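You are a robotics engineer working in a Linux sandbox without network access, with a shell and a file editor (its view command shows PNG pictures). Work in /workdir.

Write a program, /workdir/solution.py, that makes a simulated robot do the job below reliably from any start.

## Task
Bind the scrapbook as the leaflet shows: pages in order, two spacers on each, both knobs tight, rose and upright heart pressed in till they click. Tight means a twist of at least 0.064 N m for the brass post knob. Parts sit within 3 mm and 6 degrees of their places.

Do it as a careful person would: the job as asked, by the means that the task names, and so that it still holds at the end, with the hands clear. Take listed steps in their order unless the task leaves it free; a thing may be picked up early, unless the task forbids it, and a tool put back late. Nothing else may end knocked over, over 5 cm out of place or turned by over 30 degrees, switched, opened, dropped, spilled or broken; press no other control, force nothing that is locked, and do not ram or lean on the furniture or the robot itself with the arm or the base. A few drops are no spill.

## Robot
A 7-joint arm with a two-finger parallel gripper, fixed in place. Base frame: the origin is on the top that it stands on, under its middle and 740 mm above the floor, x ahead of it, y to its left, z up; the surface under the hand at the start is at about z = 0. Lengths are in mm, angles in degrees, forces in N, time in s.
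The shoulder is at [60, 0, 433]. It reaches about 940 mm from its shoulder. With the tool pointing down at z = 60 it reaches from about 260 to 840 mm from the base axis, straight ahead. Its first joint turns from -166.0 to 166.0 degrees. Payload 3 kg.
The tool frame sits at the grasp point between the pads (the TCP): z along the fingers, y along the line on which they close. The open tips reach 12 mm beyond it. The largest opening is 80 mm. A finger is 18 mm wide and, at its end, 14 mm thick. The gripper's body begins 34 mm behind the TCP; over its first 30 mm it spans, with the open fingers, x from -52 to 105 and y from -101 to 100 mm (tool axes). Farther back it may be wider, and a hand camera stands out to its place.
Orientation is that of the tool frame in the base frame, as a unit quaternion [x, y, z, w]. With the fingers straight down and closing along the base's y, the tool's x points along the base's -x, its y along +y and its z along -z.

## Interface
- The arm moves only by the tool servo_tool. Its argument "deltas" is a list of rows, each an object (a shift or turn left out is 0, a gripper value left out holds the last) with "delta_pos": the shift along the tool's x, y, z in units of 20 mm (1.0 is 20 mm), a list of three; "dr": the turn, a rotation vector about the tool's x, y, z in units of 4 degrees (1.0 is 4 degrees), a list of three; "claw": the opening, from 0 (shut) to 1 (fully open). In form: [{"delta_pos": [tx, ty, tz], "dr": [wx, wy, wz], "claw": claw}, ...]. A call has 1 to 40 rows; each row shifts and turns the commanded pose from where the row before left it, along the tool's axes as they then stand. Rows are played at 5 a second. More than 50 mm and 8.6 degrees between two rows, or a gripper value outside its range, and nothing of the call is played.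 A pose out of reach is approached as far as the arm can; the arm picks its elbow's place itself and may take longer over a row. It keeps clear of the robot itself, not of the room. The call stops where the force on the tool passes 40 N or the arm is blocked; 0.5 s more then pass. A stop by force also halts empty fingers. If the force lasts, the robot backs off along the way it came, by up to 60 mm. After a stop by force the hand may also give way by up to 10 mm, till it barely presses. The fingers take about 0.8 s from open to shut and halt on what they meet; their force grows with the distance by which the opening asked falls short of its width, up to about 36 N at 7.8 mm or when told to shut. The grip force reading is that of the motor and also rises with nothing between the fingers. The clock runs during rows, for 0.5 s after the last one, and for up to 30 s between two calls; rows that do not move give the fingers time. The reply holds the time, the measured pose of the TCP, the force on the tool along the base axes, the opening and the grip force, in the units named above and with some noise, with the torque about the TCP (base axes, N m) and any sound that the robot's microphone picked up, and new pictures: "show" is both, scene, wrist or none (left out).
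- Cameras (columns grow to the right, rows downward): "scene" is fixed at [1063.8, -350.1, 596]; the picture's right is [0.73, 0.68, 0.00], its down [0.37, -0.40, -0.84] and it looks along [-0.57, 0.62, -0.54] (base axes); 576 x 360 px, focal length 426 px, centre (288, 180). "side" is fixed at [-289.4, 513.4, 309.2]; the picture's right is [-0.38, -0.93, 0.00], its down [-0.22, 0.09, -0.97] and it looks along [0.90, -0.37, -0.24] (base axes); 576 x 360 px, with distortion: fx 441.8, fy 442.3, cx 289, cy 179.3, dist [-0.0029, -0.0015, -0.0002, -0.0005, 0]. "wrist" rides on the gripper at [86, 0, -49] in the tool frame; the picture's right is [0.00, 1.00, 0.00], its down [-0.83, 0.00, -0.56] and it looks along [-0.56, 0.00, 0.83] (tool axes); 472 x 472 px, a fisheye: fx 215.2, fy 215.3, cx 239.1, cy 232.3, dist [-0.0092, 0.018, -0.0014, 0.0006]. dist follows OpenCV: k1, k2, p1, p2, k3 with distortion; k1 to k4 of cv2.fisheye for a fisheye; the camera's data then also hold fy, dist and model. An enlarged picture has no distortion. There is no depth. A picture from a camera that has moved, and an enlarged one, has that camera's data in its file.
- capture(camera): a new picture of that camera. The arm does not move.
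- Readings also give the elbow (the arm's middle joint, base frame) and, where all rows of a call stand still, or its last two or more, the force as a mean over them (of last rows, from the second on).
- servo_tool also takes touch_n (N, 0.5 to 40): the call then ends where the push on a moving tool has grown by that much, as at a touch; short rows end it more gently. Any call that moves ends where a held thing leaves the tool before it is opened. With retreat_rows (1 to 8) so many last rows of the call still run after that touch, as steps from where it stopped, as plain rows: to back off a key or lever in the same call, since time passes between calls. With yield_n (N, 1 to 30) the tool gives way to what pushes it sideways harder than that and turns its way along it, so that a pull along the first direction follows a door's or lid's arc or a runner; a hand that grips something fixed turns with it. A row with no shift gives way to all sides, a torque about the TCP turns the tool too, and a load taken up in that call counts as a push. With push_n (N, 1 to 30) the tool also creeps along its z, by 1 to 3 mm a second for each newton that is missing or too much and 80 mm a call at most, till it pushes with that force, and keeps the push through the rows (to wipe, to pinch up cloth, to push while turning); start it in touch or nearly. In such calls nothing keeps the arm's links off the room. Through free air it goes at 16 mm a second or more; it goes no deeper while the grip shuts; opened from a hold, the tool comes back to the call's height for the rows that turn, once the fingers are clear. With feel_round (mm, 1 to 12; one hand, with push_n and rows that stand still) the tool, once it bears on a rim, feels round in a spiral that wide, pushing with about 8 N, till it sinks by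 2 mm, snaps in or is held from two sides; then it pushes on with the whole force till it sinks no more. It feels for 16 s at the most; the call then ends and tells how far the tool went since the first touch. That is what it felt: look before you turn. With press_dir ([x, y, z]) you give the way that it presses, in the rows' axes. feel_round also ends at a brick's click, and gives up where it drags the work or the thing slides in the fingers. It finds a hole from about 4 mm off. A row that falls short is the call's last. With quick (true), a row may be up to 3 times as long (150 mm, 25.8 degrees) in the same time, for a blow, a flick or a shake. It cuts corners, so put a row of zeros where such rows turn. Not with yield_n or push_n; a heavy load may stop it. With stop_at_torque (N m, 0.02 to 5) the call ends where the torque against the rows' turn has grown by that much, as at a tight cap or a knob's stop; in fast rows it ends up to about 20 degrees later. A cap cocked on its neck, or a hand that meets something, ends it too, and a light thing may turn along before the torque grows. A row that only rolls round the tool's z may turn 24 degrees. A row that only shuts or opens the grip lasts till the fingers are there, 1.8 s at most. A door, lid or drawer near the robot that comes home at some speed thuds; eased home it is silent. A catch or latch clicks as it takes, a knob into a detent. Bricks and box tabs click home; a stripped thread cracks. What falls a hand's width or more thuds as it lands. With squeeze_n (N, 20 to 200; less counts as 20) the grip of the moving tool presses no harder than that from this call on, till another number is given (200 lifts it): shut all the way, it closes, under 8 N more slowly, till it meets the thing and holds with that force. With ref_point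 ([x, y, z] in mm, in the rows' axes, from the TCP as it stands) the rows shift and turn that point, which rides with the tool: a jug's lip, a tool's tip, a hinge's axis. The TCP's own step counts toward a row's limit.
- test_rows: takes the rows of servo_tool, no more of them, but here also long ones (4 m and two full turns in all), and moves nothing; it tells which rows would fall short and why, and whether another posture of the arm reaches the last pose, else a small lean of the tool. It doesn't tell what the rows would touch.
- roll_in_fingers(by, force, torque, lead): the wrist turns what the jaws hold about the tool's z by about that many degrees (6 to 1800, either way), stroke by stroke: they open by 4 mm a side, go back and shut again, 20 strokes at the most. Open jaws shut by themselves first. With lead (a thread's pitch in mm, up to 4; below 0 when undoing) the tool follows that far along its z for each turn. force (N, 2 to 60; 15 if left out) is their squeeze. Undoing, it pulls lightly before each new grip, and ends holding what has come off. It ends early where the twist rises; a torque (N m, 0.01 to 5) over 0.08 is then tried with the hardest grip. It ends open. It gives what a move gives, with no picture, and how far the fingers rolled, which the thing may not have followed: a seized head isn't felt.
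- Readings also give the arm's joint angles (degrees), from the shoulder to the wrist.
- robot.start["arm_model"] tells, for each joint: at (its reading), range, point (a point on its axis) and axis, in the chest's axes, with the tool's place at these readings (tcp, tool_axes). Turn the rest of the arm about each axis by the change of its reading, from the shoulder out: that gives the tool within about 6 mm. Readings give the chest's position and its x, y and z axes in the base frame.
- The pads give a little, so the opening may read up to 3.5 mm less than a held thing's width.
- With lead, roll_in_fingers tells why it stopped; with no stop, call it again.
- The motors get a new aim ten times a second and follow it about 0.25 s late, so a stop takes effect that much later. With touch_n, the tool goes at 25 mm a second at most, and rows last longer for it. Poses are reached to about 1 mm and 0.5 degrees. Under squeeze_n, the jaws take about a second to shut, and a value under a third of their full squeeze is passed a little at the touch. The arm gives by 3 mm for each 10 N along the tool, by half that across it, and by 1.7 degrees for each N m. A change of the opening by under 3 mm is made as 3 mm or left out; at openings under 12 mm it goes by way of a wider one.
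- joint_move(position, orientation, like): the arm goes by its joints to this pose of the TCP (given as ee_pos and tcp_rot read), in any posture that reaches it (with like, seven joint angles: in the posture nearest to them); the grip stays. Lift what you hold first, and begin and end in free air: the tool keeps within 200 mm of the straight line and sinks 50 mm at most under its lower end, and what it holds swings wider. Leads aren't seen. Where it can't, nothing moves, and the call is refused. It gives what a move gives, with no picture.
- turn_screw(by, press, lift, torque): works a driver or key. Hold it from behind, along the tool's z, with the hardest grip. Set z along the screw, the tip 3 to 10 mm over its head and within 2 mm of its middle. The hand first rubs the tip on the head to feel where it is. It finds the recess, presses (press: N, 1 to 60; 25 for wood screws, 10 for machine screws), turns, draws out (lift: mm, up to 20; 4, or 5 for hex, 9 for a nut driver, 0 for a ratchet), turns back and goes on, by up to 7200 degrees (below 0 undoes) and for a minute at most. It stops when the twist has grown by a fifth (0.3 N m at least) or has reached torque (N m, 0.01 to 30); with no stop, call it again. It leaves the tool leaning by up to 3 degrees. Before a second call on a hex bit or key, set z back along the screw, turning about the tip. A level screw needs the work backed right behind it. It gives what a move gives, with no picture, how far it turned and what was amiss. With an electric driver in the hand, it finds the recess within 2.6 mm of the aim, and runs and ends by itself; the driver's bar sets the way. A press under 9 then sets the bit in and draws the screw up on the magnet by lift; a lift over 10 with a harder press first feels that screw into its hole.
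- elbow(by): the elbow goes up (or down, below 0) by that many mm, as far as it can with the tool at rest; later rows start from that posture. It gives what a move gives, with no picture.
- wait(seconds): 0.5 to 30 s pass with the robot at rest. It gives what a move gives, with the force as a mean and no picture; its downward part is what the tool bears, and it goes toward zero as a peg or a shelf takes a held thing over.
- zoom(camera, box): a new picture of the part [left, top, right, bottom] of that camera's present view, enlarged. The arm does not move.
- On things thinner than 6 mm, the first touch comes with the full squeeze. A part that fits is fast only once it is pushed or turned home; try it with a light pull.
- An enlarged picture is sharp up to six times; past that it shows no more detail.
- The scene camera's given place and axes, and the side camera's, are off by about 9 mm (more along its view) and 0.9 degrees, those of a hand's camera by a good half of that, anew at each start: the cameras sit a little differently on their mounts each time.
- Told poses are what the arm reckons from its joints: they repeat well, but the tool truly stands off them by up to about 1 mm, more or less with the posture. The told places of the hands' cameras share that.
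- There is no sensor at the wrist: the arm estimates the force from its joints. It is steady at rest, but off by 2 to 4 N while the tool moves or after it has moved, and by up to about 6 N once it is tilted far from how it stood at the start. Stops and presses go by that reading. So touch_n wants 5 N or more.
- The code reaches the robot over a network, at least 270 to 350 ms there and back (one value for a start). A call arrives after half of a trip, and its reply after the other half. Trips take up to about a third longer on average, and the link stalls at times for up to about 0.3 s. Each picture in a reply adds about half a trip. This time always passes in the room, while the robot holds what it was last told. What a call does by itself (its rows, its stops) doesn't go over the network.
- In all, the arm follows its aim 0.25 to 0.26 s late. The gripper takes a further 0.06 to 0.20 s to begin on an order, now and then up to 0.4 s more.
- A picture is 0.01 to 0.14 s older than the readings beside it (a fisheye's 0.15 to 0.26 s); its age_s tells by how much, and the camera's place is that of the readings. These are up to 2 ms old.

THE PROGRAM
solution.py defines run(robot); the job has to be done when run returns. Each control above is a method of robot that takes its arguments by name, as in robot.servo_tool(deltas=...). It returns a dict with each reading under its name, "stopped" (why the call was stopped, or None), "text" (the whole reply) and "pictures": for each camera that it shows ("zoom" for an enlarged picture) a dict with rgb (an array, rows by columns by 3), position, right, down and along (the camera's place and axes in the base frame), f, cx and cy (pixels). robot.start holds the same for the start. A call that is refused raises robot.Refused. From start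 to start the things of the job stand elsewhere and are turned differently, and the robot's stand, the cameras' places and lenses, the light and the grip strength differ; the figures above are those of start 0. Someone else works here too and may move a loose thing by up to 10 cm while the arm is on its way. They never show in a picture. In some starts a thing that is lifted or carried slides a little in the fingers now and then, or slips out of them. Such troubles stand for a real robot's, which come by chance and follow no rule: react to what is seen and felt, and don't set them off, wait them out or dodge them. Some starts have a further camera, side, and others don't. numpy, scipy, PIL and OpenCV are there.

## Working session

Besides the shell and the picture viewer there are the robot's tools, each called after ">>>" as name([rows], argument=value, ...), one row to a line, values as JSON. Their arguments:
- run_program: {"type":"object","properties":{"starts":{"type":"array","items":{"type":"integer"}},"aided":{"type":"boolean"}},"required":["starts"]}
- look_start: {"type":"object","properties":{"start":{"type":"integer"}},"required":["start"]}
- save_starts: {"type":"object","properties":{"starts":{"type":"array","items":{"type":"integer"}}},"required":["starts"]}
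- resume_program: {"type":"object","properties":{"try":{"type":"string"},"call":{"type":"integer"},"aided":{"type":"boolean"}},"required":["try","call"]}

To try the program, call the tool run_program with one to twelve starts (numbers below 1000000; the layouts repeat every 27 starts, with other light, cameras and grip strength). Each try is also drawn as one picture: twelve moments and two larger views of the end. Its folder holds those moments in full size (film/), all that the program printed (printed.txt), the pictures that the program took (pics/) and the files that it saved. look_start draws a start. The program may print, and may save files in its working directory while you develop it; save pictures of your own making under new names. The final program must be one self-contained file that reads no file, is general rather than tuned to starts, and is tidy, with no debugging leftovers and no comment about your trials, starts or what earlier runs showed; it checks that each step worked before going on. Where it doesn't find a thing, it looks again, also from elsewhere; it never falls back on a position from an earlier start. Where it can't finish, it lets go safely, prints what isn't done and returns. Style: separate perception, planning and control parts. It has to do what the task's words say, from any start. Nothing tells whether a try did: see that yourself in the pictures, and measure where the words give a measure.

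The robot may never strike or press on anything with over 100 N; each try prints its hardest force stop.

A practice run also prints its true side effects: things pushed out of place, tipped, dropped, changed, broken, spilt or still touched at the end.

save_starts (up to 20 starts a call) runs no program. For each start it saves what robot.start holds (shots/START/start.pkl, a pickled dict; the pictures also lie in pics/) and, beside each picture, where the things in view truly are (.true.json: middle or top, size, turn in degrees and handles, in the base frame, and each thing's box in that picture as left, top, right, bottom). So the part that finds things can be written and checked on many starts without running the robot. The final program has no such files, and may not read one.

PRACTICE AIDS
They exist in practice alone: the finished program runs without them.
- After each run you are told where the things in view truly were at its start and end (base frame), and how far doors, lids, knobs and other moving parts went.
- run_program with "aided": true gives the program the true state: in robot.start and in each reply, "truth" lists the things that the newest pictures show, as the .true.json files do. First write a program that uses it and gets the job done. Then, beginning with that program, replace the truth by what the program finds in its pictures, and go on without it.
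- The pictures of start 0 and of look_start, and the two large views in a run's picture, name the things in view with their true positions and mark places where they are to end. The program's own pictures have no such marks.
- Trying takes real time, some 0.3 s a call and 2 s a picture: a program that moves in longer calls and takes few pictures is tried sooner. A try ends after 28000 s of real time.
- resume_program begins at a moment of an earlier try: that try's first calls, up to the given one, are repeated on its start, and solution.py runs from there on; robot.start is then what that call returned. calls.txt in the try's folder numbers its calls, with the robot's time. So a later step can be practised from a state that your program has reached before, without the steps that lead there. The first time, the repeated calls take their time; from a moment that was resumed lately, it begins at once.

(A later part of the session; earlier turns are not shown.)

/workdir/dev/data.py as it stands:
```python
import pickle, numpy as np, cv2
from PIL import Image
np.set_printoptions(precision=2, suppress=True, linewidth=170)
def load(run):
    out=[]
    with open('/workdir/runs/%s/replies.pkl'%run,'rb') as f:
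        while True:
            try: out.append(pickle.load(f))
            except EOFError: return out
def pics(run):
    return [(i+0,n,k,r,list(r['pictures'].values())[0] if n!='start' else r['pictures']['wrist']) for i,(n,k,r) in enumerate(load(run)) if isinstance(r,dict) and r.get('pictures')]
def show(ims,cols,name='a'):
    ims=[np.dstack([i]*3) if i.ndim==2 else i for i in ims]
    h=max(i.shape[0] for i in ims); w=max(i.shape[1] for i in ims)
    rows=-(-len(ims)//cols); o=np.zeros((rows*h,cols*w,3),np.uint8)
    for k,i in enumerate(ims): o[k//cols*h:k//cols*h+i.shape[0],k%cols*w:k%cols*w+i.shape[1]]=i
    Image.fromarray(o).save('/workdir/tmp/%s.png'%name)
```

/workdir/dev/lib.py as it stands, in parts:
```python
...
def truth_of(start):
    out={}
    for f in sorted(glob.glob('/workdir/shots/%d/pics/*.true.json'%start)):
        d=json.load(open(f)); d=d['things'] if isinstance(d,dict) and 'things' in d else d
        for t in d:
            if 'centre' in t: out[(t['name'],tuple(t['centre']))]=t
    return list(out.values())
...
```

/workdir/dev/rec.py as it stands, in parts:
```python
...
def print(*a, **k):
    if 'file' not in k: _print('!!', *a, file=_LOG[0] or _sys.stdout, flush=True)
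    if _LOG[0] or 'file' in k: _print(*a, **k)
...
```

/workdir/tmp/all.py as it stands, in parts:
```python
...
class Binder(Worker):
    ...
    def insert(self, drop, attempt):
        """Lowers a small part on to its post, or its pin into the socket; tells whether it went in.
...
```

```bash
cd /workdir; cat src/h_job.py; cat dev/rec.py dev/x4.py dev/v.sh
```

```text
# ======================================================================================
# The job
# ======================================================================================

MOST_TRIES = 16
KNOB_TORQUE = 0.14
PRESS_FORCES = {HEART: (12, 17, 22, 27, 32), ROSE: (10, 14, 18, 22)}


class Worker:
    """Looks about, and picks up, carries and puts down parts."""

    def __init__(self, robot):
        self.arm = Arm(robot)
        self.scene = self.room = None
        self.held = self.hold = None  # the kind of part in the fingers, and the hand's pose on it
        self.surveys = 0
        self.adrift = None  # the kind of a part that may have come to lie on the book or on a sheet

    def update_room(self):
        self.room = Room(self.scene)

    def moving_points(self, opening=None):
        widths = (self.arm.width, self.arm.width if opening is None else opening)
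        points = hand_points(4 * int(min(widths) // 4), 4 * int(max(widths) // 4 + 1))
        return points if self.held is None else np.vstack([points, carried_points(self.held, self.hold)])

    def run_along(self, poses, opening=None):
        if not self.arm.follow(poses, opening):
            raise Trouble(self.arm.reading['stopped'] or 'a move fell short')

    def travel(self, goals, opening=None):
        """Goes to the first of some poses that the arm can get to."""
        goals = list(itertools.islice(goals, 6))
        for unwound in (False, True):
            for goal in goals:
                poses = route(self.room, self.arm.aim, goal, self.moving_points(opening))
                if self.arm.reaches(poses):
                    return self.run_along(poses, opening)
            if goals and not unwound:
                self.unwind()
        raise Trouble('a place is out of reach')

    def unwind(self):
        """Takes the arm to an easy posture, high over the table."""
        self.arm.lift(max(10, 200 - self.arm.aim[2, 3]))
        around = bearing(self.scene.book[:3, 3] - SHOULDER)
        easy = pose(hand_axes(around + 230), SHOULDER + spin(UP, around) @ (440, 0, -130))
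        if not self.arm.follow(swing(self.arm.aim, easy)) or self.held is None:
            self.arm.jump(easy)

    def look(self, point, radius, slant, distance, heading=None, pitch=0, unlike=None, opening=None):
        """Goes where the camera sees a point and takes a picture; an enlarged one, given a radius."""
        heading = heading_of(self.arm.aim) if heading is None else heading
        self.travel(viewpoints(self.room, point, slant, distance, heading, pitch, unlike), opening)
        return self.arm.capture() if radius is None else self.arm.zoom(point, radius)

    def find_board(self):
        """Searches the table for the book from high up."""
        for around in (bearing(self.arm.aim[:3, 3] - SHOULDER), 0, 45, -45, 80, -80, 20, -20):
            top = raised(self.arm.aim, max(0, 360 - self.arm.aim[2, 3]))
            high = pose(hand_axes(around + 180, 30), SHOULDER + spin(UP, around) @ (415, 0, 17))
            if not self.arm.follow(line(self.arm.aim, top, 40, 8) + swing(top, high), FULL_OPENING):
                self.arm.jump(high)
            book = find_book(self.arm.capture())
            if book is not None:
                book, score = sharpen_book(book, self.arm.zoom(apply(book, (48, 0, 0)), 170))
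                if score > 0.45 and self.measure_book(book):
                    return
        raise Trouble('the book was not found')

    def measure_book(self, book):
        """Views the book from all round, to learn just where it is and how the camera is mounted."""
        self.scene, views = Scene(book), []
        self.update_room()
        around = bearing(book[:3, 3] - SHOULDER)
        for twist, slant, pitch, distance in ((130, 20, 0, 190), (180, 8, 0, 170), (225, 30, 25, 190),
                                              (270, 34, 0, 200), (320, 15, 0, 170)):
            views.append(self.look(apply(book, (44, 0, 10)), 88, slant, distance, around + twist, pitch))
            if len(views) == 1:
                book, _ = sharpen_book(book, views[0])
                drop = MAT_TOP - book[2, 3]
                book = level_pose(book[:3, 3] + drop * UP, yaw(book))
                self.arm.mount.error = self.arm.mount.error @ pose(at=drop * views[0].camera[2, :3])
            book = calibrate(self.arm.mount, BOOK_SHAPE, book, views, (7, 5, 4, 3, 2, 1.5))
        book = calibrate(self.arm.mount, BOOK_SHAPE, book, views, (1.5, 1, 1, 0.7, 0.7))
        self.scene = Scene(level_pose(book[:3, 3], yaw(book)))
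        self.update_room()
        return min(agreement(BOOK_SHAPE, book, [view]) for view in views) > 0.4

    def survey(self):
        """Looks over the whole board for the loose parts; each time from other places than the last."""
        book, near = self.scene.book, self.surveys % 2
        self.surveys += 1
        places = ([(-260, 120), (-200, -90), (40, -90), (40, 140), (330, 120), (300, -90)] if near
                  else [(-210, 40), (40, 40), (290, 40)])
        points = [apply(book, (x, y, 0)) for x, y in places]
        if level_distance(points[-1], self.arm.aim[:3, 3]) < level_distance(points[0], self.arm.aim[:3, 3]):
            points.reverse()
        views = []
        for point in points:
            radius = level_distance(point, SHOULDER)
            point[:2] = (SHOULDER + (point - SHOULDER) * np.clip(radius, 360, 700) / radius)[:2]
            views.append(self.look(point, None, 22, 260 if near else 320, yaw(book) - 90, 15,
                                   opening=FULL_OPENING))
        self.scene.take_stock(views)
        self.update_room()

    def room_without(self, thing):
        self.scene.loose.remove(thing)
        room = Room(self.scene)
        self.scene.loose.append(thing)
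        return room

    def look_twice(self, point, large, heading=None, pitch=0):
        """Close views of a small or a large thing, one from above and one at a slant."""
        radius, slant, distance = (80, 33, 158) if large else (52, 40, 134)
        above = self.look(point, radius + 6, 4, distance + 10, heading, max(pitch, 0), opening=FULL_OPENING)
        return [above, self.look(point, radius, slant, distance, None, pitch, above.eye)]

    def examine(self, thing, seat):
        """Looks at a part closely; gives the parts that are really there, and the views."""
        kind, point = thing.kind, thing.middle
        heading, pitch = heading_of(self.arm.aim) + 40 * (self.surveys % 3 - 1), 0
        if not thing.rough:
            for pick in itertools.islice(plan_picks(self.room_without(thing), thing, seat, self.arm.aim), 1):
                heading, pitch = heading_of(pick.grasp), round(pitch_of(pick.grasp))
        views = self.look_twice(point, kind.sheet, heading, pitch)
        self.scene.identify(thing, views)
        self.update_room()
        found = [other for other in self.scene.loose if level_distance(other.middle, point) < 30]
        if not found and (not thing.rough or thing.strength > 1.7):
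            raise Trouble(f'a {kind.name} is not where it was')
        return sorted(found, key=lambda other: level_distance(other.middle, point)), views

    def find(self, kind, seat):
        """A part of a kind, known closely, and the views that show it; one on top of others first."""
        def urgency(thing):
            return thing.middle[2] > MAT_TOP + 5.5 and not thing.rough, thing.strength or 1.9

        for _ in range(8):
            likely = [thing for thing in self.scene.loose if thing.tries == 0 and
                      (thing.kind is kind or thing.rough and thing.kind.cue == kind.cue)]
            if not likely:
                break
            found, views = self.examine(max(likely, key=urgency), seat)
            for thing in found:
                if thing.kind is kind and not thing.rough and thing.tries == 0:
                    return thing, views
        raise Trouble(f'no {kind.name} was found')

    def search_piles(self, kind):
        """Looks for a part that may have fallen on the book, or on a sheet that is still loose."""
        scene = self.scene
        if not kind.sheet:
            for base in [scene.top_sheet] + [thing for thing in scene.loose if thing.kind.sheet]:
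                views = self.look_twice(apply(base.place, (48, 0, 4)), True)
                if base in scene.loose:
                    base.place = fit(base.kind.shape, base.place, views, (6, 4, 3, *FINE))
                scene.search_sheet(base, kind, views)
        elif all(thing.kind is not kind for thing in scene.loose):
            point = apply(scene.book, (48, 0, 40))
            above = self.look(point, 170, 6, 240, opening=FULL_OPENING)
            views = [above, self.look(point, 170, 35, 230, unlike=above.eye)]
            place = find_fallen_sheet(kind, scene.book, views)
            scene.loose += [] if place is None else [Thing(kind, place)]
        self.update_room()

    def choose_pick(self, room, thing, seat):
        """The best way to pick a part up that the arm can go through with."""
        start = self.arm.aim
        for pick in plan_picks(room, thing, seat, start):
            over, there = raised(pick.grasp, 50), raised(pick.drop, 50)
            onward = [pick.grasp, over, *swing(over, there)[::2], there, pick.drop]
            if self.arm.reaches([*swing(start, over)[::2], over, *onward]):
                return pick
        thing.tries += 1
        raise Trouble(f'no way was found to take the {thing.kind.name}')

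    def pick_up(self, thing, views, seat):
        """Takes a part, after a last look from right above it."""
        kind, room = thing.kind, self.room_without(thing)
        pick = self.choose_pick(room, thing, seat)
        opening = min(FULL_OPENING, pick.hold.width + 2 * FINGER_GAP)
        hover = hover_over(self.room, pick.grasp, hand_points(pick.hold.width, opening), 40)
        grasp, (distance, turn) = pick.grasp, apart(hover, self.arm.aim)
        self.travel([hover], opening)
        if distance > 30 or turn > 10:
            views = [*views, self.arm.zoom(thing.middle, 80 if kind.sheet else 35)]
            place = fit(kind.shape, thing.place, views[-1:], FINE, springs((1, 1, 0.1), 0.3), thing.place)
            if agreement(kind.shape, place, views[-1:]) < 0.25:
                raise Trouble(f'the {kind.name} is not where it was')
            grasp, thing.place = place @ np.linalg.inv(thing.place) @ grasp, place
        self.close_on(kind, grasp, pick.hold.width)
        self.scene.loose.remove(thing)
        self.room, self.held, self.hold = room, kind, centred(kind, thing.place, self.arm.hand)
        top = hover_over(room, self.arm.aim, self.moving_points(), 25)
        if not self.arm.lift(top[2, 3] - self.arm.aim[2, 3]):
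            raise Trouble(f'the {kind.name} was not lifted')
        self.check_hold()

    def close_on(self, kind, grasp, width):
        """Goes down over a part and shuts the fingers on it."""
        above = raised(grasp, 12 if kind is not ROSE else 18)
        self.arm.lower(above, 8, slow=0)
        self.arm.settle(above, 0.6)
        if not self.arm.lower(grasp, 8, slow=20, pace=3) and self.arm.hand[2, 3] > grasp[2, 3] + 1.5:
            raise Trouble(f'the fingers met something on their way to the {kind.name}')
        self.arm.settle(grasp, 0.6)
        self.arm.set_opening(0, squeeze_n=kind.squeeze)
        if not width - 6 < self.arm.width < width + 3:
            self.arm.set_opening(width + 2 * FINGER_GAP)
            raise Trouble(f'the fingers did not close on the {kind.name}')

    def check_hold(self):
        """Sees how the held part sits in the fingers now."""
        if self.arm.width < 5:
            raise Trouble(f'the {self.held.name} has slipped out')
        middle = apply(self.arm.hand @ np.linalg.inv(self.hold), self.held.middle)
        view = self.arm.zoom(middle, 70 if self.held.sheet else self.held.radius + 14)
        hold, score = measure_hold(self.held, self.hold, view)
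        if score < 0.45:
            raise Trouble(f'the {self.held.name} is not seen well in the fingers')
        change, self.hold = apart(hold, self.hold), hold
        return change

    def let_go(self):
        """Opens the fingers a little and draws them up."""
        self.arm.set_opening(min(FULL_OPENING, self.arm.width + 2 * FINGER_GAP + 2))
        self.held = None
        self.arm.lift(25)

    def put_down(self):
        """Lays the held part on a free spot, the usual way up as far as the hand can turn it."""
        kind, hold = self.held, self.hold
        rests = varied(rest_stances(self.room, kind, hold, self.arm.aim), lambda rest: rest[1:])
        for _, rest in itertools.islice(rests, 20):
            hover = hover_over(self.room, rest, self.moving_points(), 20)
            if self.arm.reaches([*swing(self.arm.aim, hover), rest]):
                self.travel([hover])
                self.arm.lower(rest, 6, slow=15)
                place = self.arm.hand @ np.linalg.inv(hold)
                self.let_go()
                self.scene.loose.append(Thing(kind, place, None if kind.sheet else 3.0))
                return self.update_room()
        raise Trouble(f'there is no free spot for the {kind.name}')

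    def recover(self):
        """Frees the hand and takes stock anew."""
        self.arm.lift(30)
        if self.held is not None and self.arm.width < 5:
            self.adrift, self.held = self.held, None
        if self.held is not None:
            self.put_down()
        self.survey()
        if self.adrift is not None:
            self.search_piles(self.adrift)


class Binder(Worker):
    """Does the leaflet's steps, and sees that each is done before it goes on."""

    def __init__(self, robot):
        super().__init__(robot)
        self.step = None
        self.delivered = False  # the step's part was let go on its post or in its socket
        self.fast = False  # it was felt to go tight, or heard to click

    @property
    def seat(self):
        return self.scene.seat(self.step)

    def do(self, step):
        self.step, self.adrift, self.delivered, self.fast = step, None, False, False
        upset = False
        for _ in range(MOST_TRIES):
            try:
                if upset:
                    self.recover()
                if self.advance(self.delivered or upset and self.adrift is not None):
                    return
                upset = False
            except Trouble as trouble:
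                print(f'{step.name}: {trouble}')
                upset = True
        raise Trouble('too many tries')

    def advance(self, may_be_there):
        """Does what the step needs next; tells whether the step was seen to be done."""
        kind = self.step.kind
        place = self.inspect() if may_be_there else None
        if place is None and self.delivered:
            self.delivered = False
            raise Trouble(f'the {kind.name} is not seen in its place')
        if place is None:
< truncated lines 298-316 >
...attempt in range(4):
            drop = self.hover_over_seat()
            if drop is None:
                break
            if (self.thread if kind.sheet else self.insert)(drop, attempt):
                self.delivered, self.adrift, self.fast = True, kind, kind in CHARMS and self.arm.clicked
                return self.tighten() if kind is KNOB else self.let_go()
            self.arm.lift(self.entry(drop)[2, 3] + 8 - self.arm.aim[2, 3])
        self.put_down()

    def entry(self, drop):
        """The hand's pose at which the held part is about to meet its post or socket."""
        seated = drop @ np.linalg.inv(self.hold)
        mouth = self.seat[2, 3] if self.held in CHARMS else self.scene.book[2, 3] + POST_TOP
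        return raised(drop, mouth - apply(seated, self.held.points)[:, 2].min())

    def hover_over_seat(self):
        """Brings the held part over its seat; gives the pose to lower it to, or None if there is none."""
        looked = False
        for _ in range(4):
            for _, drop in seat_stances(self.room, self.held, self.hold, self.seat, self.arm.aim)[:6]:
                hover = hover_over(self.room, self.entry(drop), self.moving_points(), 8)
                if self.arm.reaches([*swing(self.arm.aim, hover), drop]):
                    break
            else:
                return None
            if looked and np.less(apart(hover, self.arm.aim), (12, 12)).all():
                return drop
            self.travel([hover])
            if self.held in CHARMS:
                self.scene.sight_cover([self.arm.zoom(self.scene.top_sheet.middle, 70)], 0.4)
            self.check_hold()
            looked = True
        return None

    def approach(self, drop):
        """Goes to just above where the held part meets its post or socket; gives that meeting pose."""
        entry = self.entry(drop)
        self.arm.lower(raised(entry, 3), 8, slow=0)
        self.arm.settle(raised(entry, 3))
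        return entry

    def thread(self, drop, attempt):
        """Lowers the held sheet on to the posts; tells whether it went down.

        Later attempts aim a little long or short, where the camera is least sure.
        """
        drop = shifted(drop, (0, 0, 1, -1)[attempt] * spin(UP, heading_of(drop))[:, 0])
        entry = self.approach(drop)
        self.arm.lower(raised(entry, -8), 8, slow=12, pace=2)
        shift, swing_angle = self.check_hold()
        if shift > 2.5 or swing_angle > 2 or self.arm.hand[2, 3] > entry[2, 3] - 6:
            return False
        self.arm.lower(raised(drop, -0.5), 10, slow=5, pace=2)
        return self.arm.hand[2, 3] < drop[2, 3] + 2.5

    def insert(self, drop, attempt):
        """Lowers a small part on to its post, or its pin into the socket; tells whether it went in.

        Later attempts feel round for the way.
        """
        kind, entry = self.held, self.approach(drop)
        way = entry[2, 3] - drop[2, 3]
        if kind in CHARMS:
            drop = raised(entry, -min(5.0, way))
        enough = entry[2, 3] - {SPACER: 6.0, KNOB: 0.6}.get(kind, min(2.6, way - 0.8))
        self.arm.lower(drop, 5 if kind in CHARMS else 6, slow=60, pace=2.5 if kind is SPACER else 1.3)
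        if attempt > 0 and self.arm.hand[2, 3] > enough:
            self.arm.push(8, feel_round=3)
            if kind not in CHARMS:
                self.arm.lower(raised(self.arm.aim, drop[2, 3] - self.arm.aim[2, 3]), 6, slow=60)
        return self.arm.hand[2, 3] < enough

    def tighten(self):
        """Screws the knob between the fingers down till it is tight."""
        self.held = None
        self.fast = any(self.arm.roll(1800, KNOB_TORQUE) for _ in range(5))
        self.arm.lift(25)

    def inspect(self):
        """Looks for the step's part at its seat; gives its pose there, or None."""
        kind, middle = self.step.kind, apply(self.seat, self.step.kind.middle)
        if kind in CHARMS:
            views = self.look_twice(middle, False)
            place, _ = find_on_seat(kind, self.seat, views)
            return place if is_there(kind, place, views) else None
        radius, distance = (80, 150) if kind.sheet else (kind.radius + 16, 128)
        for turn, pitch in ((0, round(pitch_of(self.arm.aim))), (70, 0), (-140, 15)):
            view = self.look(middle, radius, 38, distance, heading_of(self.arm.aim) + turn, pitch)
            place, score = find_on_seat(kind, self.seat, [view])
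            if score > (0.45 if kind is SPACER else 0.56):
                if not kind.sheet or sheet_by_colour(place, [view]) is kind:
                    return place
        return None

    def drive_home(self, thing):
        """Sees to a part that is on its post or in its socket, but not yet as it should be."""
        kind, askew = thing.kind, wrap(yaw(self.seat) - yaw(thing.place))
        self.delivered = True
        if kind is KNOB:
            self.straddle(thing, 6)
            if self.fast:  # it went tight before it was down, so it starts afresh
                self.arm.roll(-900, 2 * KNOB_TORQUE)
            self.tighten()
        elif kind is HEART and abs(askew) > 3:
            self.straddle(thing, 10)
            self.arm.set_opening(0, squeeze_n=kind.squeeze)
            about = pose(at=thing.place[:3, 3])
            straight = about @ pose(spin(UP, askew)) @ np.linalg.inv(about) @ self.arm.aim
            self.arm.follow(line(self.arm.aim, straight, 5, 2))
            self.arm.settle(straight)
            self.let_go()
        elif kind in CHARMS:
            self.press(thing)
        else:
            self.scene.loose.append(thing)
            self.update_room()
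            self.delivered = False

    def straddle(self, thing, depth):
        """Brings the open fingers straight down on both sides of a part on the book."""
        turns = range(0, 360, 15) if thing.kind.round else thing.kind.headings[:2]
        middle = thing.middle if thing.kind is HEART else thing.place[:3, 3]
        hands = [pose(hand_axes(yaw(thing.place) + turn), middle + depth * UP) for turn in turns]
        self.travel((raised(hand, 30) for _, hand in stances(self.room, hands, 25, self.arm.aim)), 34)
        goal = raised(self.arm.aim, -30)
        self.arm.lower(goal, 8, slow=16)
        self.arm.settle(goal)

    def press(self, thing):
        """Presses the heart or the rose into its socket with the shut fingers, till it clicks."""
        top = apply(thing.place, (0, 0, thing.kind.points[:, 2].max()))
        hands = [pose(hand_axes(yaw(self.seat) + turn), top + TIP * UP) for turn in range(0, 360, 15)]
        self.travel((raised(hand, 25) for _, hand in stances(self.room, hands, 0, self.arm.aim)), 0)
        self.arm.lower(raised(self.arm.aim, -32), 5, slow=12, pace=1.2)
        for force in PRESS_FORCES[thing.kind]:
            if not self.arm.clicked:
                self.arm.push(force)
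        self.fast = self.arm.clicked
        self.arm.lift(25)

    def withdraw(self):
        """Puts down whatever is in the fingers and takes the hand clear."""
        self.arm.lift(30)
        if self.held is not None and self.arm.width > 5:
            try:
                self.put_down()
            except Trouble:
                self.arm.lower(raised(self.arm.aim, -self.arm.aim[2, 3]), 6, slow=0)
                self.let_go()
        self.arm.lift(max(10, 220 - self.arm.aim[2, 3]))


def run(robot):
    binder, steps = Binder(robot), leaflet_steps()
    try:
        binder.find_board()
        binder.survey()
        while steps:
            binder.do(steps[0])
            steps.pop(0)
        print('The scrapbook is bound.')
    except (Trouble, robot.Refused) as trouble:
        print(f'Stopped: {trouble}. Not done: {", ".join(step.name for step in steps)}.')
    binder.withdraw()


# ---- development wrapper
import pickle as _pickle, time as _time, sys as _sys, traceback as _tb
_LOG = [None]
def say(*a):
    print(*a, file=_LOG[0] or _sys.stdout, flush=True)
class Recorder:
    def __init__(self, robot):
        self._r, self.start, self.Refused = robot, robot.start, robot.Refused
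        self._f = open('replies.pkl', 'wb'); _LOG[0] = open('log.txt', 'w'); self._n = 0; self._t0 = _time.time()
        _pickle.dump(('start', {}, robot.start), self._f)
    def __getattr__(self, name):
        def call(**k):
            self._n += 1
            short = ' '.join('%s=%s' % (a, len(b) if a == 'deltas' else np.round(b, 2).tolist() if isinstance(b, list) else b) for a, b in k.items() if a != 'camera')
            try:
                r = getattr(self._r, name)(**k)
            except self.Refused as e:
                _pickle.dump((name, k, str(e)), self._f); say('  #%d' % self._n, name, short, 'REFUSED', e); raise
            _pickle.dump((name, k, r), self._f); self._f.flush()
            keep = [l for l in r['text'].split('\n') if not l.startswith(('chest', 'elbow', 'tcp_rot', 'joints allow', 'torque', 'grasp_f', 'truth', 'picture'))]
            text = ' ; '.join(keep).replace('ee_pos: ', '').replace('wrist_force: ', 'F').replace('joint angles: ', 'q').replace('width: ', 'w').replace('time: ', 't')
            say('  #%d w%d' % (self._n, _time.time() - self._t0), name.replace('servo_tool', 'go'), short, text[:420])
            return r
        return call
def _b(p):
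    return 'None' if p is None else '%s t%.1f y%.1f' % (np.round(p[:3, 3], 1).tolist(), tilt(p), yaw(p))
def _h(p):
    return 'None' if p is None else '%s h%.0f p%.0f tw%.0f' % (np.round(p[:3, 3], 1).tolist(), heading_of(p), pitch_of(p), twist_of(p))
def _inhand(h):
    p = np.linalg.inv(h)
    return 'part at %s z-axis %s' % (np.round(p[:3, 3], 2).tolist(), np.round(np.degrees(np.arcsin(np.clip(p[:2, 2], -1, 1))), 1).tolist())
def _spy(owner, name, after=None, before=None):
    f = owner[name] if isinstance(owner, dict) else getattr(owner, name)
    def g(*a, **k):
        if before: say('>', name, before(*a, **k))
        t = _time.process_time(); r = f(*a, **k); t = _time.process_time() - t
        if after: say('<', name, after(r, *a, **k), '(%.1fs)' % t if t > 1 else '')
        return r
    if isinstance(owner, dict): owner[name] = g
    else: setattr(owner, name, g)
_G = globals()
_spy(_G, 'find_book', lambda r, *a: _b(r))
_spy(_G, 'sharpen_book', lambda r, *a: '%s %.2f' % (_b(r[0]), r[1]))
_spy(Worker, 'measure_book', lambda r, s, b: '%s %s mount %s %s' % (r, _b(s.scene.book), np.round(s.arm.mount.error[:3, 3], 2), np.round(Rotation.from_matrix(s.arm.mount.error[:3, :3]).as_rotvec(degrees=True), 2)))
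_spy(Scene, 'take_stock', lambda r, s, v: 'leaflet %s ' % _b(np.linalg.inv(s.book) @ s.leaflet) + '; '.join('%s %s %s' % (t.kind.name, np.round(t.middle).astype(int).tolist(), '%.1f' % t.strength if t.rough else 't%.0f' % tilt(t.place)) for t in s.loose))
_spy(_G, 'recognise', lambda r, *a: '%s %s' % (r[0].name, _b(r[1])))
_spy(_G, 'is_there', lambda r, k, p, V: '%s %s %s %s' % (r, k.name, _b(p), [round(agreement(k.shape, p, [v]), 2) for v in V]))
_spy(Worker, 'choose_pick', lambda r, *a: 'cost %.1f w%d %s grasp %s drop %s' % (r.cost, r.hold.width, _inhand(r.hold.matrix), _h(r.grasp), _h(r.drop)))
_spy(_G, 'measure_hold', lambda r, k, e, v: '%s %.2f (expected %s) turn %.1f' % (_inhand(r[0]), r[1], _inhand(e), apart(r[0], e)[1]))
_spy(_G, 'find_on_seat', lambda r, k, s, v: '%s %.2f' % (_b(np.linalg.inv(s) @ r[0]), r[1]))
for _n in ('insert', 'thread'): _spy(Binder, _n, lambda r, s, d, a: '%s depth %.1f left %.1f' % (r, s.entry(d)[2, 3] - s.arm.hand[2, 3], s.arm.hand[2, 3] - d[2, 3]), lambda s, d, a: _h(d))
_spy(Scene, 'sight_cover', lambda r, s, v, p: '%s %.2f' % (_b(np.linalg.inv(s.book) @ s.top_sheet.place), agreement(COVER_SHAPE, s.top_sheet.place, v)))
_spy(_G, 'spot_by_parallax', lambda r, *a: np.round(r).tolist())
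_spy(_G, 'find_fallen_sheet', lambda r, *a: _b(r))
def _snap(s, st):
    pack = lambda T: [(t.kind.name, t.place, t.strength, t.tries) for t in T]
    n = s.arm.robot._n
    _pickle.dump(dict(step=st.name, book=s.scene.book, leaflet=s.scene.leaflet, loose=pack(s.scene.loose), built=pack(s.scene.built), error=s.arm.mount.error, aim=s.arm.aim, offset=s.arm.offset, lens=s.arm.mount.lens, surveys=s.surveys), open('state_%d.pkl' % n, 'wb'))
    return '======== %s (call %d)' % (st.name, n)
_spy(Binder, 'do', None, _snap)
for _n in ('press', 'straddle'): _spy(Binder, _n, None, lambda *a: '')
for _n in ('survey', 'recover', 'put_down', 'unwind'): _spy(Worker, _n, None, lambda *a: '')
_print = print
def print(*a, **k):
    if 'file' not in k: _print('!!', *a, file=_LOG[0] or _sys.stdout, flush=True)
    if _LOG[0] or 'file' in k: _print(*a, **k)
def resumed(robot, path):
    d = _pickle.load(open(path, 'rb')); K = {k.name: k for k in SHEETS + SMALL_PARTS}
    start = dict(robot.start); start['pictures'] = {'wrist': d['lens']}; robot.start = start
    w = Binder(robot); w.arm.aim, w.arm.offset, w.arm.mount.error, w.surveys = d['aim'], d['offset'], d['error'], d['surveys']
    w.scene = S = Scene(d['book']); S.leaflet = d['leaflet']
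    for name in ('loose', 'built'):
        for k, p, s, t in d[name]:
            getattr(S, name).append(Thing(K[k], p, s)); getattr(S, name)[-1].tries = t
    w.update_room(); steps = leaflet_steps()
    return w, steps[[s.name for s in steps].index(d['step']):]
_run = run
def run(robot):
    robot = Recorder(robot)
    try:
        _run(robot)
    except Exception:
        say(_tb.format_exc()); raise
    say('END')
# staged drops: each part is let fall once on its way to the book
import random
def stage(w, rng, shares=(0.45, 0.7, 0.85, 1.0, 1.0)):
    done = set()
    go = Worker.run_along
    def run_along(self, poses, opening=None):
        if self.held is not None and self.step.name not in done and len(poses) > 3:
            done.add(self.step.name)
            n = max(2, int(len(poses) * rng.choice(shares)))
            self.arm.follow(poses[:n]); say('STAGED DROP', self.held.name, _b(np.linalg.inv(self.scene.book) @ self.arm.hand @ np.linalg.inv(self.hold)))
            self.arm.set_opening(min(80, self.arm.width + 8)); self.arm.follow([self.arm.aim] * 3); self.arm.lift(15); self.arm.set_opening(0)
            raise Trouble('staged drop')
        return go(self, poses, opening)
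    Worker.run_along = run_along
def _run(robot):
    w, steps = Binder(robot), leaflet_steps()
    stage(w, random.Random(int(robot.start['ee_pos'][0] * 10)))
    try:
        w.find_board(); w.survey()
        for st in steps[:5]: w.do(st)
    except Trouble as t: print('Stopped', t)
    w.withdraw()
MOST_TRIES = 7
#!/bin/bash
# v.sh run from-pattern lines [all]
awk -v p="$2" 'index($0,p){f=1} f' /workdir/runs/$1/log.txt | grep -v "test_rows.*every row\|zoom box\|capture\|^< recognise" | sed 's/; mean force[^;]*//; s/ ; q\[[^;]*//; s/ w[0-9]* / /; s/deltas=/n/; s/the force on the tool changed by as much as was asked.*/TOUCH/; s/part at //g; s/z-axis //g' | if [ -z "$4" ]; then grep -v "^  #[0-9]* go [^;]*;[^;]*;[^;]*; w[0-9. ]*$\|is_there False"; else cat; fi | cut -c1-${W:-210} | head -${3:-40}
```

```bash
cd /workdir; sed -n 288,322p src/h_job.py; cat dev/lib.py; ls runs; ls runs/019_start7 | head -30; ls dev
```

```text
        raise Trouble('too many tries')

    def advance(self, may_be_there):
        """Does what the step needs next; tells whether the step was seen to be done."""
        kind = self.step.kind
        place = self.inspect() if may_be_there else None
        if place is None and self.delivered:
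            self.delivered = False
            raise Trouble(f'the {kind.name} is not seen in its place')
        if place is None:
            self.deliver()
            return False
        self.scene.forget_near(apply(place, kind.middle))
        self.update_room()
        if is_home(kind, place, self.seat) and (self.fast or kind.sheet or kind is SPACER):
            self.scene.built.append(Thing(kind, place if kind is ROSE else self.seat))
            self.update_room()
            return True
        self.drive_home(Thing(kind, place))
        return False

    def deliver(self):
        """Fetches a part and puts it on the book, or else puts it down to take it in a better way."""
        kind = self.step.kind
        if kind in CHARMS and not self.delivered:
            self.scene.sight_cover(self.look_twice(self.scene.top_sheet.middle, True), 1.5)
        self.pick_up(*self.find(kind, self.seat), self.seat)
        self.delivered = self.fast = self.arm.clicked = False
        for attempt in range(4):
            drop = self.hover_over_seat()
            if drop is None:
                break
            if (self.thread if kind.sheet else self.insert)(drop, attempt):
                self.delivered, self.adrift, self.fast = True, kind, kind in CHARMS and self.arm.clicked
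                return self.tighten() if kind is KNOB else self.let_go()
import sys,glob,os
sys.path.insert(0,'/workdir/dev')
from data import *
_src=''.join(open(f).read() for f in sorted(glob.glob('/workdir/src/*.py')))
open('/workdir/tmp/all.py','w').write(_src)
exec(compile(_src,'/workdir/tmp/all.py','exec'))
def rgb(t):
    l,g,r=np.moveaxis(t,-1,0); R=l+(g+2*r)/3
    return np.clip(np.exp(np.stack([R,R-r,R-r-g],-1))-14,0,255).astype(np.uint8)
def views_of(run):
    L=load(run); m=Mount(L[0][2]['pictures']['wrist']); out=[]; w=80
    for i,(n,k,r) in enumerate(L):
        if not isinstance(r,dict): continue
        w=r.get('width',w)
        if n!='start' and r.get('pictures'):
            v=View(list(r['pictures'].values())[0],m,w); v.n=i; v.reply=r; out.append(v)
    return m,out,L

def old(name,m):
    d=pickle.load(open('/workdir/runs/%s.pkl'%name,'rb')); v=View(d['pic'],m,d['st'].get('width',80)); v.truth=d.get('truth'); return v
def mount4():
    m=Mount(pickle.load(open('/workdir/shots/4/start.pkl','rb'))['pictures']['wrist'])
    m.error=pose(Rotation.from_rotvec([0.5,0.19,-0.03],degrees=True).as_matrix(),[-0.5,-1.75,8.3]); return m
def draw(view,shape,place,scale=1,im=None,colour=(0,255,255),text=None):
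    im=cv2.resize(view.lens['rgb'],None,fx=scale,fy=scale,interpolation=cv2.INTER_CUBIC) if im is None else im
    P=apply(place,shape.edges_seen_from(apply(np.linalg.inv(place),view.eye))[:,:3]); P=P[view.sees(P)]
    for u,v in view.pixels(P)*scale:
        cv2.circle(im,(int(u*16-8),int(v*16-8)),12,colour,-1,cv2.LINE_AA,4)
    if text: cv2.putText(im,text,(3,14),0,.45,(255,255,0))
    return im
def brief(p):
    return '%s tilt %.1f yaw %.1f'%(np.round(p[:3,3],1),tilt(p),yaw(p))
def family_report(fam,P,V,reach=1.0):
  for n,rows in fam.items():
    sh=rows if isinstance(rows,Shape) else Shape([rows])
    Ps=P if isinstance(P,list) else [P]*len(V)
    fs=[find_edges(sh,p,v,reach) for p,v in zip(Ps,V)]
    f=np.vstack(fs); ac=np.vstack([a[:,3:6]@p[:3,:3] for a,p in zip(fs,Ps)])
    out=[]
    for name,sel in (('+x',ac[:,0]>0),('-x',ac[:,0]<0),('+y',ac[:,1]>0),('-y',ac[:,1]<0)):
        out.append(sel*ac[:,0 if 'x' in name else 1])
    A=np.c_[np.array(out).T,ac[:,2]]
    st=solve(A,f[:,6],f[:,7],0.2,np.eye(5)*1,np.zeros(5)); r=f[:,6]-A@st
    print('%8s'%n,'d(+x,-x,+y,-y,z)',st,'res',np.median(abs(r)).round(2),'distinct',f[:,7].mean().round(2))
import json
def truth_of(start):
    out={}
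    for f in sorted(glob.glob('/workdir/shots/%d/pics/*.true.json'%start)):
        d=json.load(open(f)); d=d['things'] if isinstance(d,dict) and 'things' in d else d
        for t in d:
            if 'centre' in t: out[(t['name'],tuple(t['centre']))]=t
    return list(out.values())
def tri(V,px):
    A=np.zeros((3,3)); b=np.zeros(3)
    for v,p in zip(V,px):
        if p is None: continue
        r=v.rays(p); M=np.eye(3)-np.outer(r,r); A+=M; b+=M@v.eye
    return np.linalg.solve(A,b)
def flat(v,frame,xr,yr,res=20,grid=2,gain=True):
    xs,ys=np.meshgrid(np.arange(*xr,1/res),np.arange(yr[1],yr[0],-1/res))
    im=rgb(v.tones_at(apply(frame,np.dstack([xs,ys,0*xs]))))
    if gain: im=np.clip((im/255.)**0.7*300,0,255).astype(np.uint8)
    for x in np.arange(np.ceil(xr[0]/grid)*grid,xr[1],grid):
        cv2.putText(im,'%g'%x,(int((x-xr[0])*res),10),0,.35,(0,255,255))
        for y in np.arange(np.ceil(yr[0]/grid)*grid,yr[1],grid):
            cv2.circle(im,(int((x-xr[0])*res),int((yr[1]-y)*res)),1,(0,255,255),-1); cv2.putText(im,'%g'%y,(0,int((yr[1]-y)*res)),0,.35,(0,255,255))
    return im
import re
KINDS={k.name:k for k in SHEETS+SMALL_PARTS}
def state_of(run,n=None):
    fs=sorted(glob.glob('/workdir/runs/%s/state_*.pkl'%run),key=lambda f:int(f.split('_')[-1][:-4]))
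    fs=[f for f in fs if n is None or int(f.split('_')[-1][:-4])<=n]
    d=pickle.load(open(fs[-1],'rb')); S=Scene(d['book']); S.leaflet=d['leaflet']
    def un(T):
        out=[]
        for k,p,s,t in T: out.append(Thing(KINDS[k],p,s)); out[-1].tries=t
        return out
    S.loose,S.built=un(d['loose']),un(d['built']); return S,d
_cache={}
def view_at(run,n):
    """the picture of call n"""
    if run not in _cache:
        _cache.clear(); L=load(run); m=Mount(state_of(run)[1]['lens']); m.error=state_of(run)[1]['error']; _cache[run]=L,m
    L,m=_cache[run]
    w=[r['width'] for _,_,r in L[:n+1] if isinstance(r,dict) and 'width' in r][-1]
    v=View(list(L[n][2]['pictures'].values())[0],m,w); v.n=n; return v
def events(run,prefix):
    """(line, numbers of the picture calls before it, step)"""
    out=[]; P=[]; step=''
    for l in open('/workdir/runs/%s/log.txt'%run):
        m=re.match(r'  #(\d+) w\d+ (zoom|capture)',l)
        if m: P.append(int(m.group(1)))
        if '======== ' in l: step=l.split('======== ')[1].split(' (')[0]
        if l.startswith(prefix): out.append((l.strip(),P[-8:],step))
    return out
def bright(im,scale=1,g=0.6):
    im=cv2.resize(im,None,fx=scale,fy=scale,interpolation=cv2.INTER_CUBIC)/255.; im=np.clip(im,0,1)**g
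    return np.clip(im/np.percentile(im,99.5)*255,0,255).astype(np.uint8)
def held_place(line,v,group='expected'):
    m=re.match(r'< measure_hold part at (\[.*?\]) z-axis (\[.*?\]) ([\d.]+) \(expected part at (\[.*?\]) z-axis (\[.*?\])\)',line)
    a,za,s,b,zb=map(eval,m.groups())
    if group=='expected': a,za=b,zb
    z=np.sin(np.radians(za)); z=np.r_[z,-np.sqrt(1-z@z)]
    return v.hand@pose(turn_between(-UP,z)@np.diag([1.,-1,-1]),a)
002_start1
003_start4
004_start4
005_start4
006_start4
007_start4
008_start4
009_start4
010_start1
010_start10
010_start11
010_start13
010_start19
010_start7
011_start0
011_start13
011_start2
011_start3
011_start5
011_start6
011_start7
011_start9
012_start0
012_start2
012_start5
013_start1
013_start2
013_start3
013_start9
014_start0
014_start12
014_start13
014_start6
015_start0
016_start0
017_start0
018_start1
018_start2
018_start3
018_start9
019_start4
019_start5
019_start7
019_start8
calls.txt
film
film.png
log.txt
pics
printed.txt
replies.pkl
solution.py
state_27.pkl
ba.py
base.py
build.sh
data.py
e1.py
e2.py
e3.py
e4.py
e5.py
e6.py
ed.py
geo.py
lib.py
m1.py
m2.py
m3.py
m4.py
m5.py
m6.py
m7.py
m8.py
p1.py
p2.py
p3.py
p4.py
p5.py
p6.py
p7.py
p8.py
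p9.py
r1.py
r10.py
r11.py
r12.py
r13.py
r14.py
r2.py
r3.py
r4.py
r5.py
r6.py
r7.py
r8.py
r9.py
rec.py
s1.py
s2.py
s3.py
s4.py
s5.py
s6.py
s7.py
s8.py
s9.py
t1.py
t2.py
t3.py
v.sh
x1.py
x2.py
x3.py
x4.py
```

```bash
cd /workdir; W=200 dev/v.sh 019_start7 "measure_book" 90
```

```text
< measure_book True [422.1, 244.2, 10.9] t0.0 y-0.0 mount [ 1.3   2.68 -3.04] [-0.12 -0.52 -0.21] (2.2s)
> survey 
< take_stock leaflet [48.2, 216.1, -10.9] t0.1 y-0.0 pink page [161, 354, 17] t0; green page [797, 199, 18] t1; yellow page [220, 232, 17] t0; blue page [783, 360, 18] t0; front cover [483, 370, 20] t
> do ======== pink page (call 27)
< is_there True pink page [219.5, 362.6, 11.0] t0.1 y-172.4 [0.83, 0.85] 
< choose_pick cost 0.7 [60.0, -0.0, 15.6] [-0.0, 0.0] grasp [160.1, 354.6, 26.6] h8 p0 tw293 drop [482.1, 244.2, 38.5] h180 p0 tw150 
< measure_hold [60.14, 0.4, 15.22] [-0.1, -0.3] 0.75 (expected [59.32, 0.08, 15.64] [0.0, -0.2]) turn 0.1 
STAGED DROP pink page [-0.1, -1.0, 73.9] t0.3 y-0.0
!! pink page: staged drop
> recover 
> survey 
< take_stock leaflet [48.3, 216.5, -10.7] t0.2 y0.0 green page [797, 199, 17] t0; yellow page [220, 232, 18] t0; blue page [783, 361, 17] t0; front cover [482, 370, 19] t0; rose [599, 323, 29] 2.5; sp
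< is_there True pink page [421.3, 244.9, 67.8] t24.3 y1.2 [0.72, 0.7] 
< find_fallen_sheet [421.3, 244.9, 67.8] t24.3 y1.2 (7.1s)
< find_on_seat [2.8, -0.6, 0.7] t1.0 y0.1 0.27 
< find_on_seat [-0.3, -2.0, -4.1] t3.2 y1.8 0.24 
< find_on_seat [2.7, -0.2, 1.9] t2.9 y-0.2 0.27 
< is_there True pink page [421.4, 244.1, 68.5] t24.4 y1.3 [0.77, 0.78] 
< choose_pick cost 0.0 [-60.0, -0.0, 15.6] [0.0, -0.0] grasp [482.5, 244.7, 58.1] h1 p-24 tw336 drop [482.1, 244.2, 38.5] h-0 p0 tw330 
< measure_hold [-59.79, 0.25, 15.7] [-0.3, 0.3] 0.86 (expected [-60.12, 0.01, 15.97] [-0.2, 0.1]) turn 0.2 
< measure_hold [-59.69, 0.32, 15.81] [-0.3, 0.1] 0.81 (expected [-59.79, 0.25, 15.7] [-0.3, 0.3]) turn 0.2 
> thread [481.8, 244.5, 38.4] h-0 p-0 tw330
< measure_hold [-59.1, 0.36, 0.06] [16.8, 0.0] 0.84 (expected [-59.69, 0.32, 15.81] [-0.3, 0.1]) turn 17.1 (1.1s)
< thread False depth 27.8 left 45.6 (1.2s)
> put_down 
< is_there True pink page [508.6, 27.1, 0.0] t0.2 y-0.3 [0.78, 0.86] 
< choose_pick cost 0.1 [-60.0, -0.0, 15.6] [0.0, -0.0] grasp [568.6, 26.7, 15.7] h-0 p0 tw357 drop [482.1, 244.2, 38.5] h-0 p0 tw330 
< measure_hold [-60.34, 0.58, 16.04] [-0.2, -0.2] 0.84 (expected [-59.89, -0.05, 15.9] [-0.2, -0.2]) turn 0.3 
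< measure_hold [-60.31, 0.67, 16.05] [-0.2, -0.2] 0.81 (expected [-60.34, 0.58, 16.04] [-0.2, -0.2]) turn 0.1 
> thread [482.4, 244.4, 38.7] h-0 p-0 tw330
< measure_hold [-59.83, 0.55, 0.15] [16.5, 0.0] 0.85 (expected [-60.31, 0.67, 16.05] [-0.2, -0.2]) turn 16.7 (1.4s)
< thread False depth 26.8 left 46.0 (1.4s)
> put_down 
  #158 go n9 touch_n=6 t256.9 ; [566.8, 24.4, 17.1] ; F[-0.8, 0.6, -0.8] ; w65.1; stopped in row 9: TOUCH
< is_there True pink page [510.0, 23.8, -0.2] t0.1 y-0.3 [0.8, 0.88] 
< choose_pick cost 0.1 [-60.0, -0.0, 15.6] [0.0, -0.0] grasp [570.0, 23.5, 15.3] h-0 p-0 tw357 drop [482.1, 244.2, 38.5] h-0 p0 tw330 
  #176 go n5 t280.4 ; [569.4, 23.7, 62.3] ; F[-2.0, -0.3, -2.0] ; w32.5; stopped in row 5: the held thing left the tool; the commanded pose is now the measured one
!! pink page: the pink page was not lifted
> recover 
> survey 
< take_stock leaflet [48.5, 215.9, -10.9] t0.2 y-0.0 pink page [571, 22, 7] t1; green page [797, 198, 17] t1; yellow page [221, 232, 18] t0; blue page [783, 360, 17] t0; front cover [482, 370, 19] t0;
< find_on_seat [1.2, 1.0, -3.3] t0.7 y0.1 0.41 
< find_on_seat [-1.3, 0.6, -0.1] t1.6 y0.7 0.45 
< find_on_seat [1.1, 1.0, -2.3] t0.8 y0.3 0.43 
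< is_there True pink page [510.5, 22.6, -0.2] t0.3 y0.1 [0.85, 0.83] 
< choose_pick cost 0.1 [60.0, -0.0, 15.6] [-0.0, 0.0] grasp [570.6, 22.7, 15.1] h-180 p0 tw178 drop [482.1, 244.2, 38.5] h180 p0 tw150 
< measure_hold [59.59, 0.24, 15.3] [0.0, 0.3] 0.82 (expected [59.62, -0.31, 15.7] [0.1, 0.3]) turn 0.2 
< measure_hold [59.64, 0.3, 15.19] [-0.0, 0.3] 0.82 (expected [59.59, 0.24, 15.3] [0.0, 0.3]) turn 0.1 
> thread [481.7, 243.8, 38.0] h-180 p-0 tw150
< measure_hold [58.34, 0.19, -1.59] [-18.2, 0.2] 0.72 (expected [59.64, 0.3, 15.19] [-0.0, 0.3]) turn 18.2 (1.7s)
< thread False depth 30.0 left 44.8 (1.7s)
< measure_hold [58.37, 0.16, -1.64] [-18.3, 0.1] 0.75 (expected [58.34, 0.19, -1.59] [-18.2, 0.2]) turn 0.1 
> thread [478.0, 243.8, 39.6] h180 p-18 tw145
< measure_hold [53.98, 0.23, -15.07] [-33.8, 0.1] 0.92 (expected [58.37, 0.16, -1.64] [-18.3, 0.1]) turn 15.6 (1.6s)
< thread False depth 24.7 left 47.4 (1.7s)
> put_down 
< is_there True pink page [431.2, 67.7, -0.0] t0.3 y179.6 [0.81, 0.86] 
< choose_pick cost 1.3 [-60.0, -0.0, 15.6] [0.0, -0.0] grasp [371.2, 68.2, 15.6] h180 p-0 tw167 drop [482.1, 244.2, 38.5] h-0 p0 tw330 
< measure_hold [-59.85, 0.26, 24.52] [-3.8, 0.2] 0.84 (expected [-59.7, 0.03, 15.71] [-0.2, 0.1]) turn 3.6 (1.5s)
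< measure_hold [-59.97, 0.29, 24.63] [-3.8, 0.1] 0.84 (expected [-59.85, 0.26, 24.52] [-3.8, 0.2]) turn 0.1 
> thread [483.5, 244.5, 43.4] h-0 p-4 tw331
< measure_hold [-61.36, 0.36, 9.76] [9.1, 0.1] 0.88 (expected [-59.97, 0.29, 24.63] [-3.8, 0.1]) turn 13.0 (1.2s)
< thread False depth 19.6 left 46.4 (1.3s)
> put_down 
< is_there True pink page [464.7, 45.7, -0.3] t0.2 y-0.0 [0.79, 0.87] 
< choose_pick cost 0.1 [-60.0, -0.0, 15.6] [0.0, -0.0] grasp [524.7, 45.7, 15.2] h-0 p-0 tw354 drop [482.1, 244.2, 38.5] h-0 p0 tw330 
< measure_hold [-59.82, 0.36, 15.25] [-0.0, 0.0] 0.85 (expected [-59.72, -0.03, 15.55] [0.1, 0.0]) turn 0.1 
< measure_hold [-59.78, 0.35, 15.27] [-0.0, 0.0] 0.83 (expected [-59.82, 0.36, 15.25] [-0.0, 0.0]) turn 0.0 
> thread [481.8, 244.5, 38.1] h-0 p-0 tw330
  #301 go n3 touch_n=8 t474.6 ; [481.2, 245.2, 97.2] ; F[-1.1, -0.8, 0.7] ; w65.3; stopped in row 3: TOUCH
< measure_hold [-58.95, 0.43, -0.17] [17.1, 0.1] 0.86 (expected [-59.78, 0.35, 15.27] [-0.0, 0.0]) turn 17.1 (1.7s)
< thread False depth 28.4 left 45.6 (1.7s)
> put_down 
!! Stopped too many tries
END
```

```bash
cd /workdir; cat runs/019_start7/printed.txt | tail -20; W=200 dev/v.sh 019_start7 "> thread" 16 all; python - <<'E'
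import sys; sys.path.insert(0,'dev')
from lib import *
for t in truth_of(7): print(t['name'], t.get('centre'), t.get('turn'), t.get('size'))
E
```

```text
pink page: staged drop
pink page: the pink page was not lifted
Stopped too many tries
> thread [481.8, 244.5, 38.4] h-0 p-0 tw330
  #108 go n3 touch_n=8 t186.7 ; [481.9, 245.4, 96.7] ; F[0.5, -0.3, 5.5] ; w65.3
  #109 go n2 t187.9 ; [481.9, 245.1, 95.7] ; F[0.4, -0.1, 5.9] ; w65.3
  #110 go n2 t189.2 ; [481.6, 245.5, 95.7] ; F[0.0, 0.6, 6.1] ; w65.3
  #111 go n2 t190.4 ; [481.3, 245.4, 94.6] ; F[-0.4, 1.5, 6.4] ; w65.3
  #112 go n2 t191.6 ; [481.4, 245.2, 94.7] ; F[-1.9, 1.4, 4.2] ; w65.3
  #113 go n8 touch_n=8 t194.1 ; [481.2, 244.3, 83.8] ; F[-1.1, 0.9, 4.9] ; w65.1
< measure_hold [-59.1, 0.36, 0.06] [16.8, 0.0] 0.84 (expected [-59.69, 0.32, 15.81] [-0.3, 0.1]) turn 17.1 (1.1s)
< thread False depth 27.8 left 45.6 (1.2s)
  #115 go n5 t197.6 ; [481.2, 243.9, 117.4] ; F[-1.0, 1.0, -2.1] ; w65.1
> put_down 
  #118 go n10 t201.2 ; [564.4, 23.5, 63.2] ; F[-1.4, 0.3, -0.6] ; w65.1
  #119 go n9 touch_n=6 t204.7 ; [564.8, 23.4, 16.8] ; F[-1.4, 0.6, 1.2] ; w65.1
  #120 go n2 t206.2 ; [565.0, 23.0, 16.8] ; F[-0.3, 0.1, 2.7] ; w74.9
  #121 go n4 t207.8 ; [564.8, 23.2, 41.1] ; F[-0.7, 0.7, -1.2] ; w75.0
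  #123 go n7 t210.7 ; [493.3, 22.1, 123.8] ; F[-1.5, 0.3, -1.6] ; w80.0
pink album page [166.0, 356.0, 16.0] None [132.0, 90.0, 10.0]
pearl spacer [358.0, 213.0, 15.0] None [16.0, 16.0, 8.0]
pearl spacer [261.0, 149.0, 7.0] None [16.0, 16.0, 8.0]
green album page [792.0, 203.0, 16.0] None [132.0, 90.0, 10.0]
pearl spacer [382.0, 410.0, 15.0] None [16.0, 16.0, 8.0]
pearl spacer [377.0, 249.0, 15.0] None [16.0, 16.0, 8.0]
yellow album page [214.0, 233.0, 16.0] None [132.0, 90.0, 10.0]
pearl spacer [285.0, 332.0, 15.0] None [16.0, 16.0, 8.0]
pearl spacer [333.0, 416.0, 15.0] None [16.0, 16.0, 8.0]
blue album page [777.0, 359.0, 16.0] None [132.0, 90.0, 10.0]
pearl spacer [564.0, 276.0, 15.0] None [16.0, 16.0, 8.0]
pearl spacer [329.0, 286.0, 15.0] None [16.0, 16.0, 8.0]
front cover [470.0, 371.0, 17.0] None [126.0, 96.0, 12.0]
brass post knob [597.0, 140.0, 11.0] None [22.0, 22.0, 16.0]
brass post knob [598.0, 260.0, 19.0] None [22.0, 22.0, 16.0]
red paper rose [599.0, 325.0, 28.0] None [35.0, 36.0, 23.0]
```

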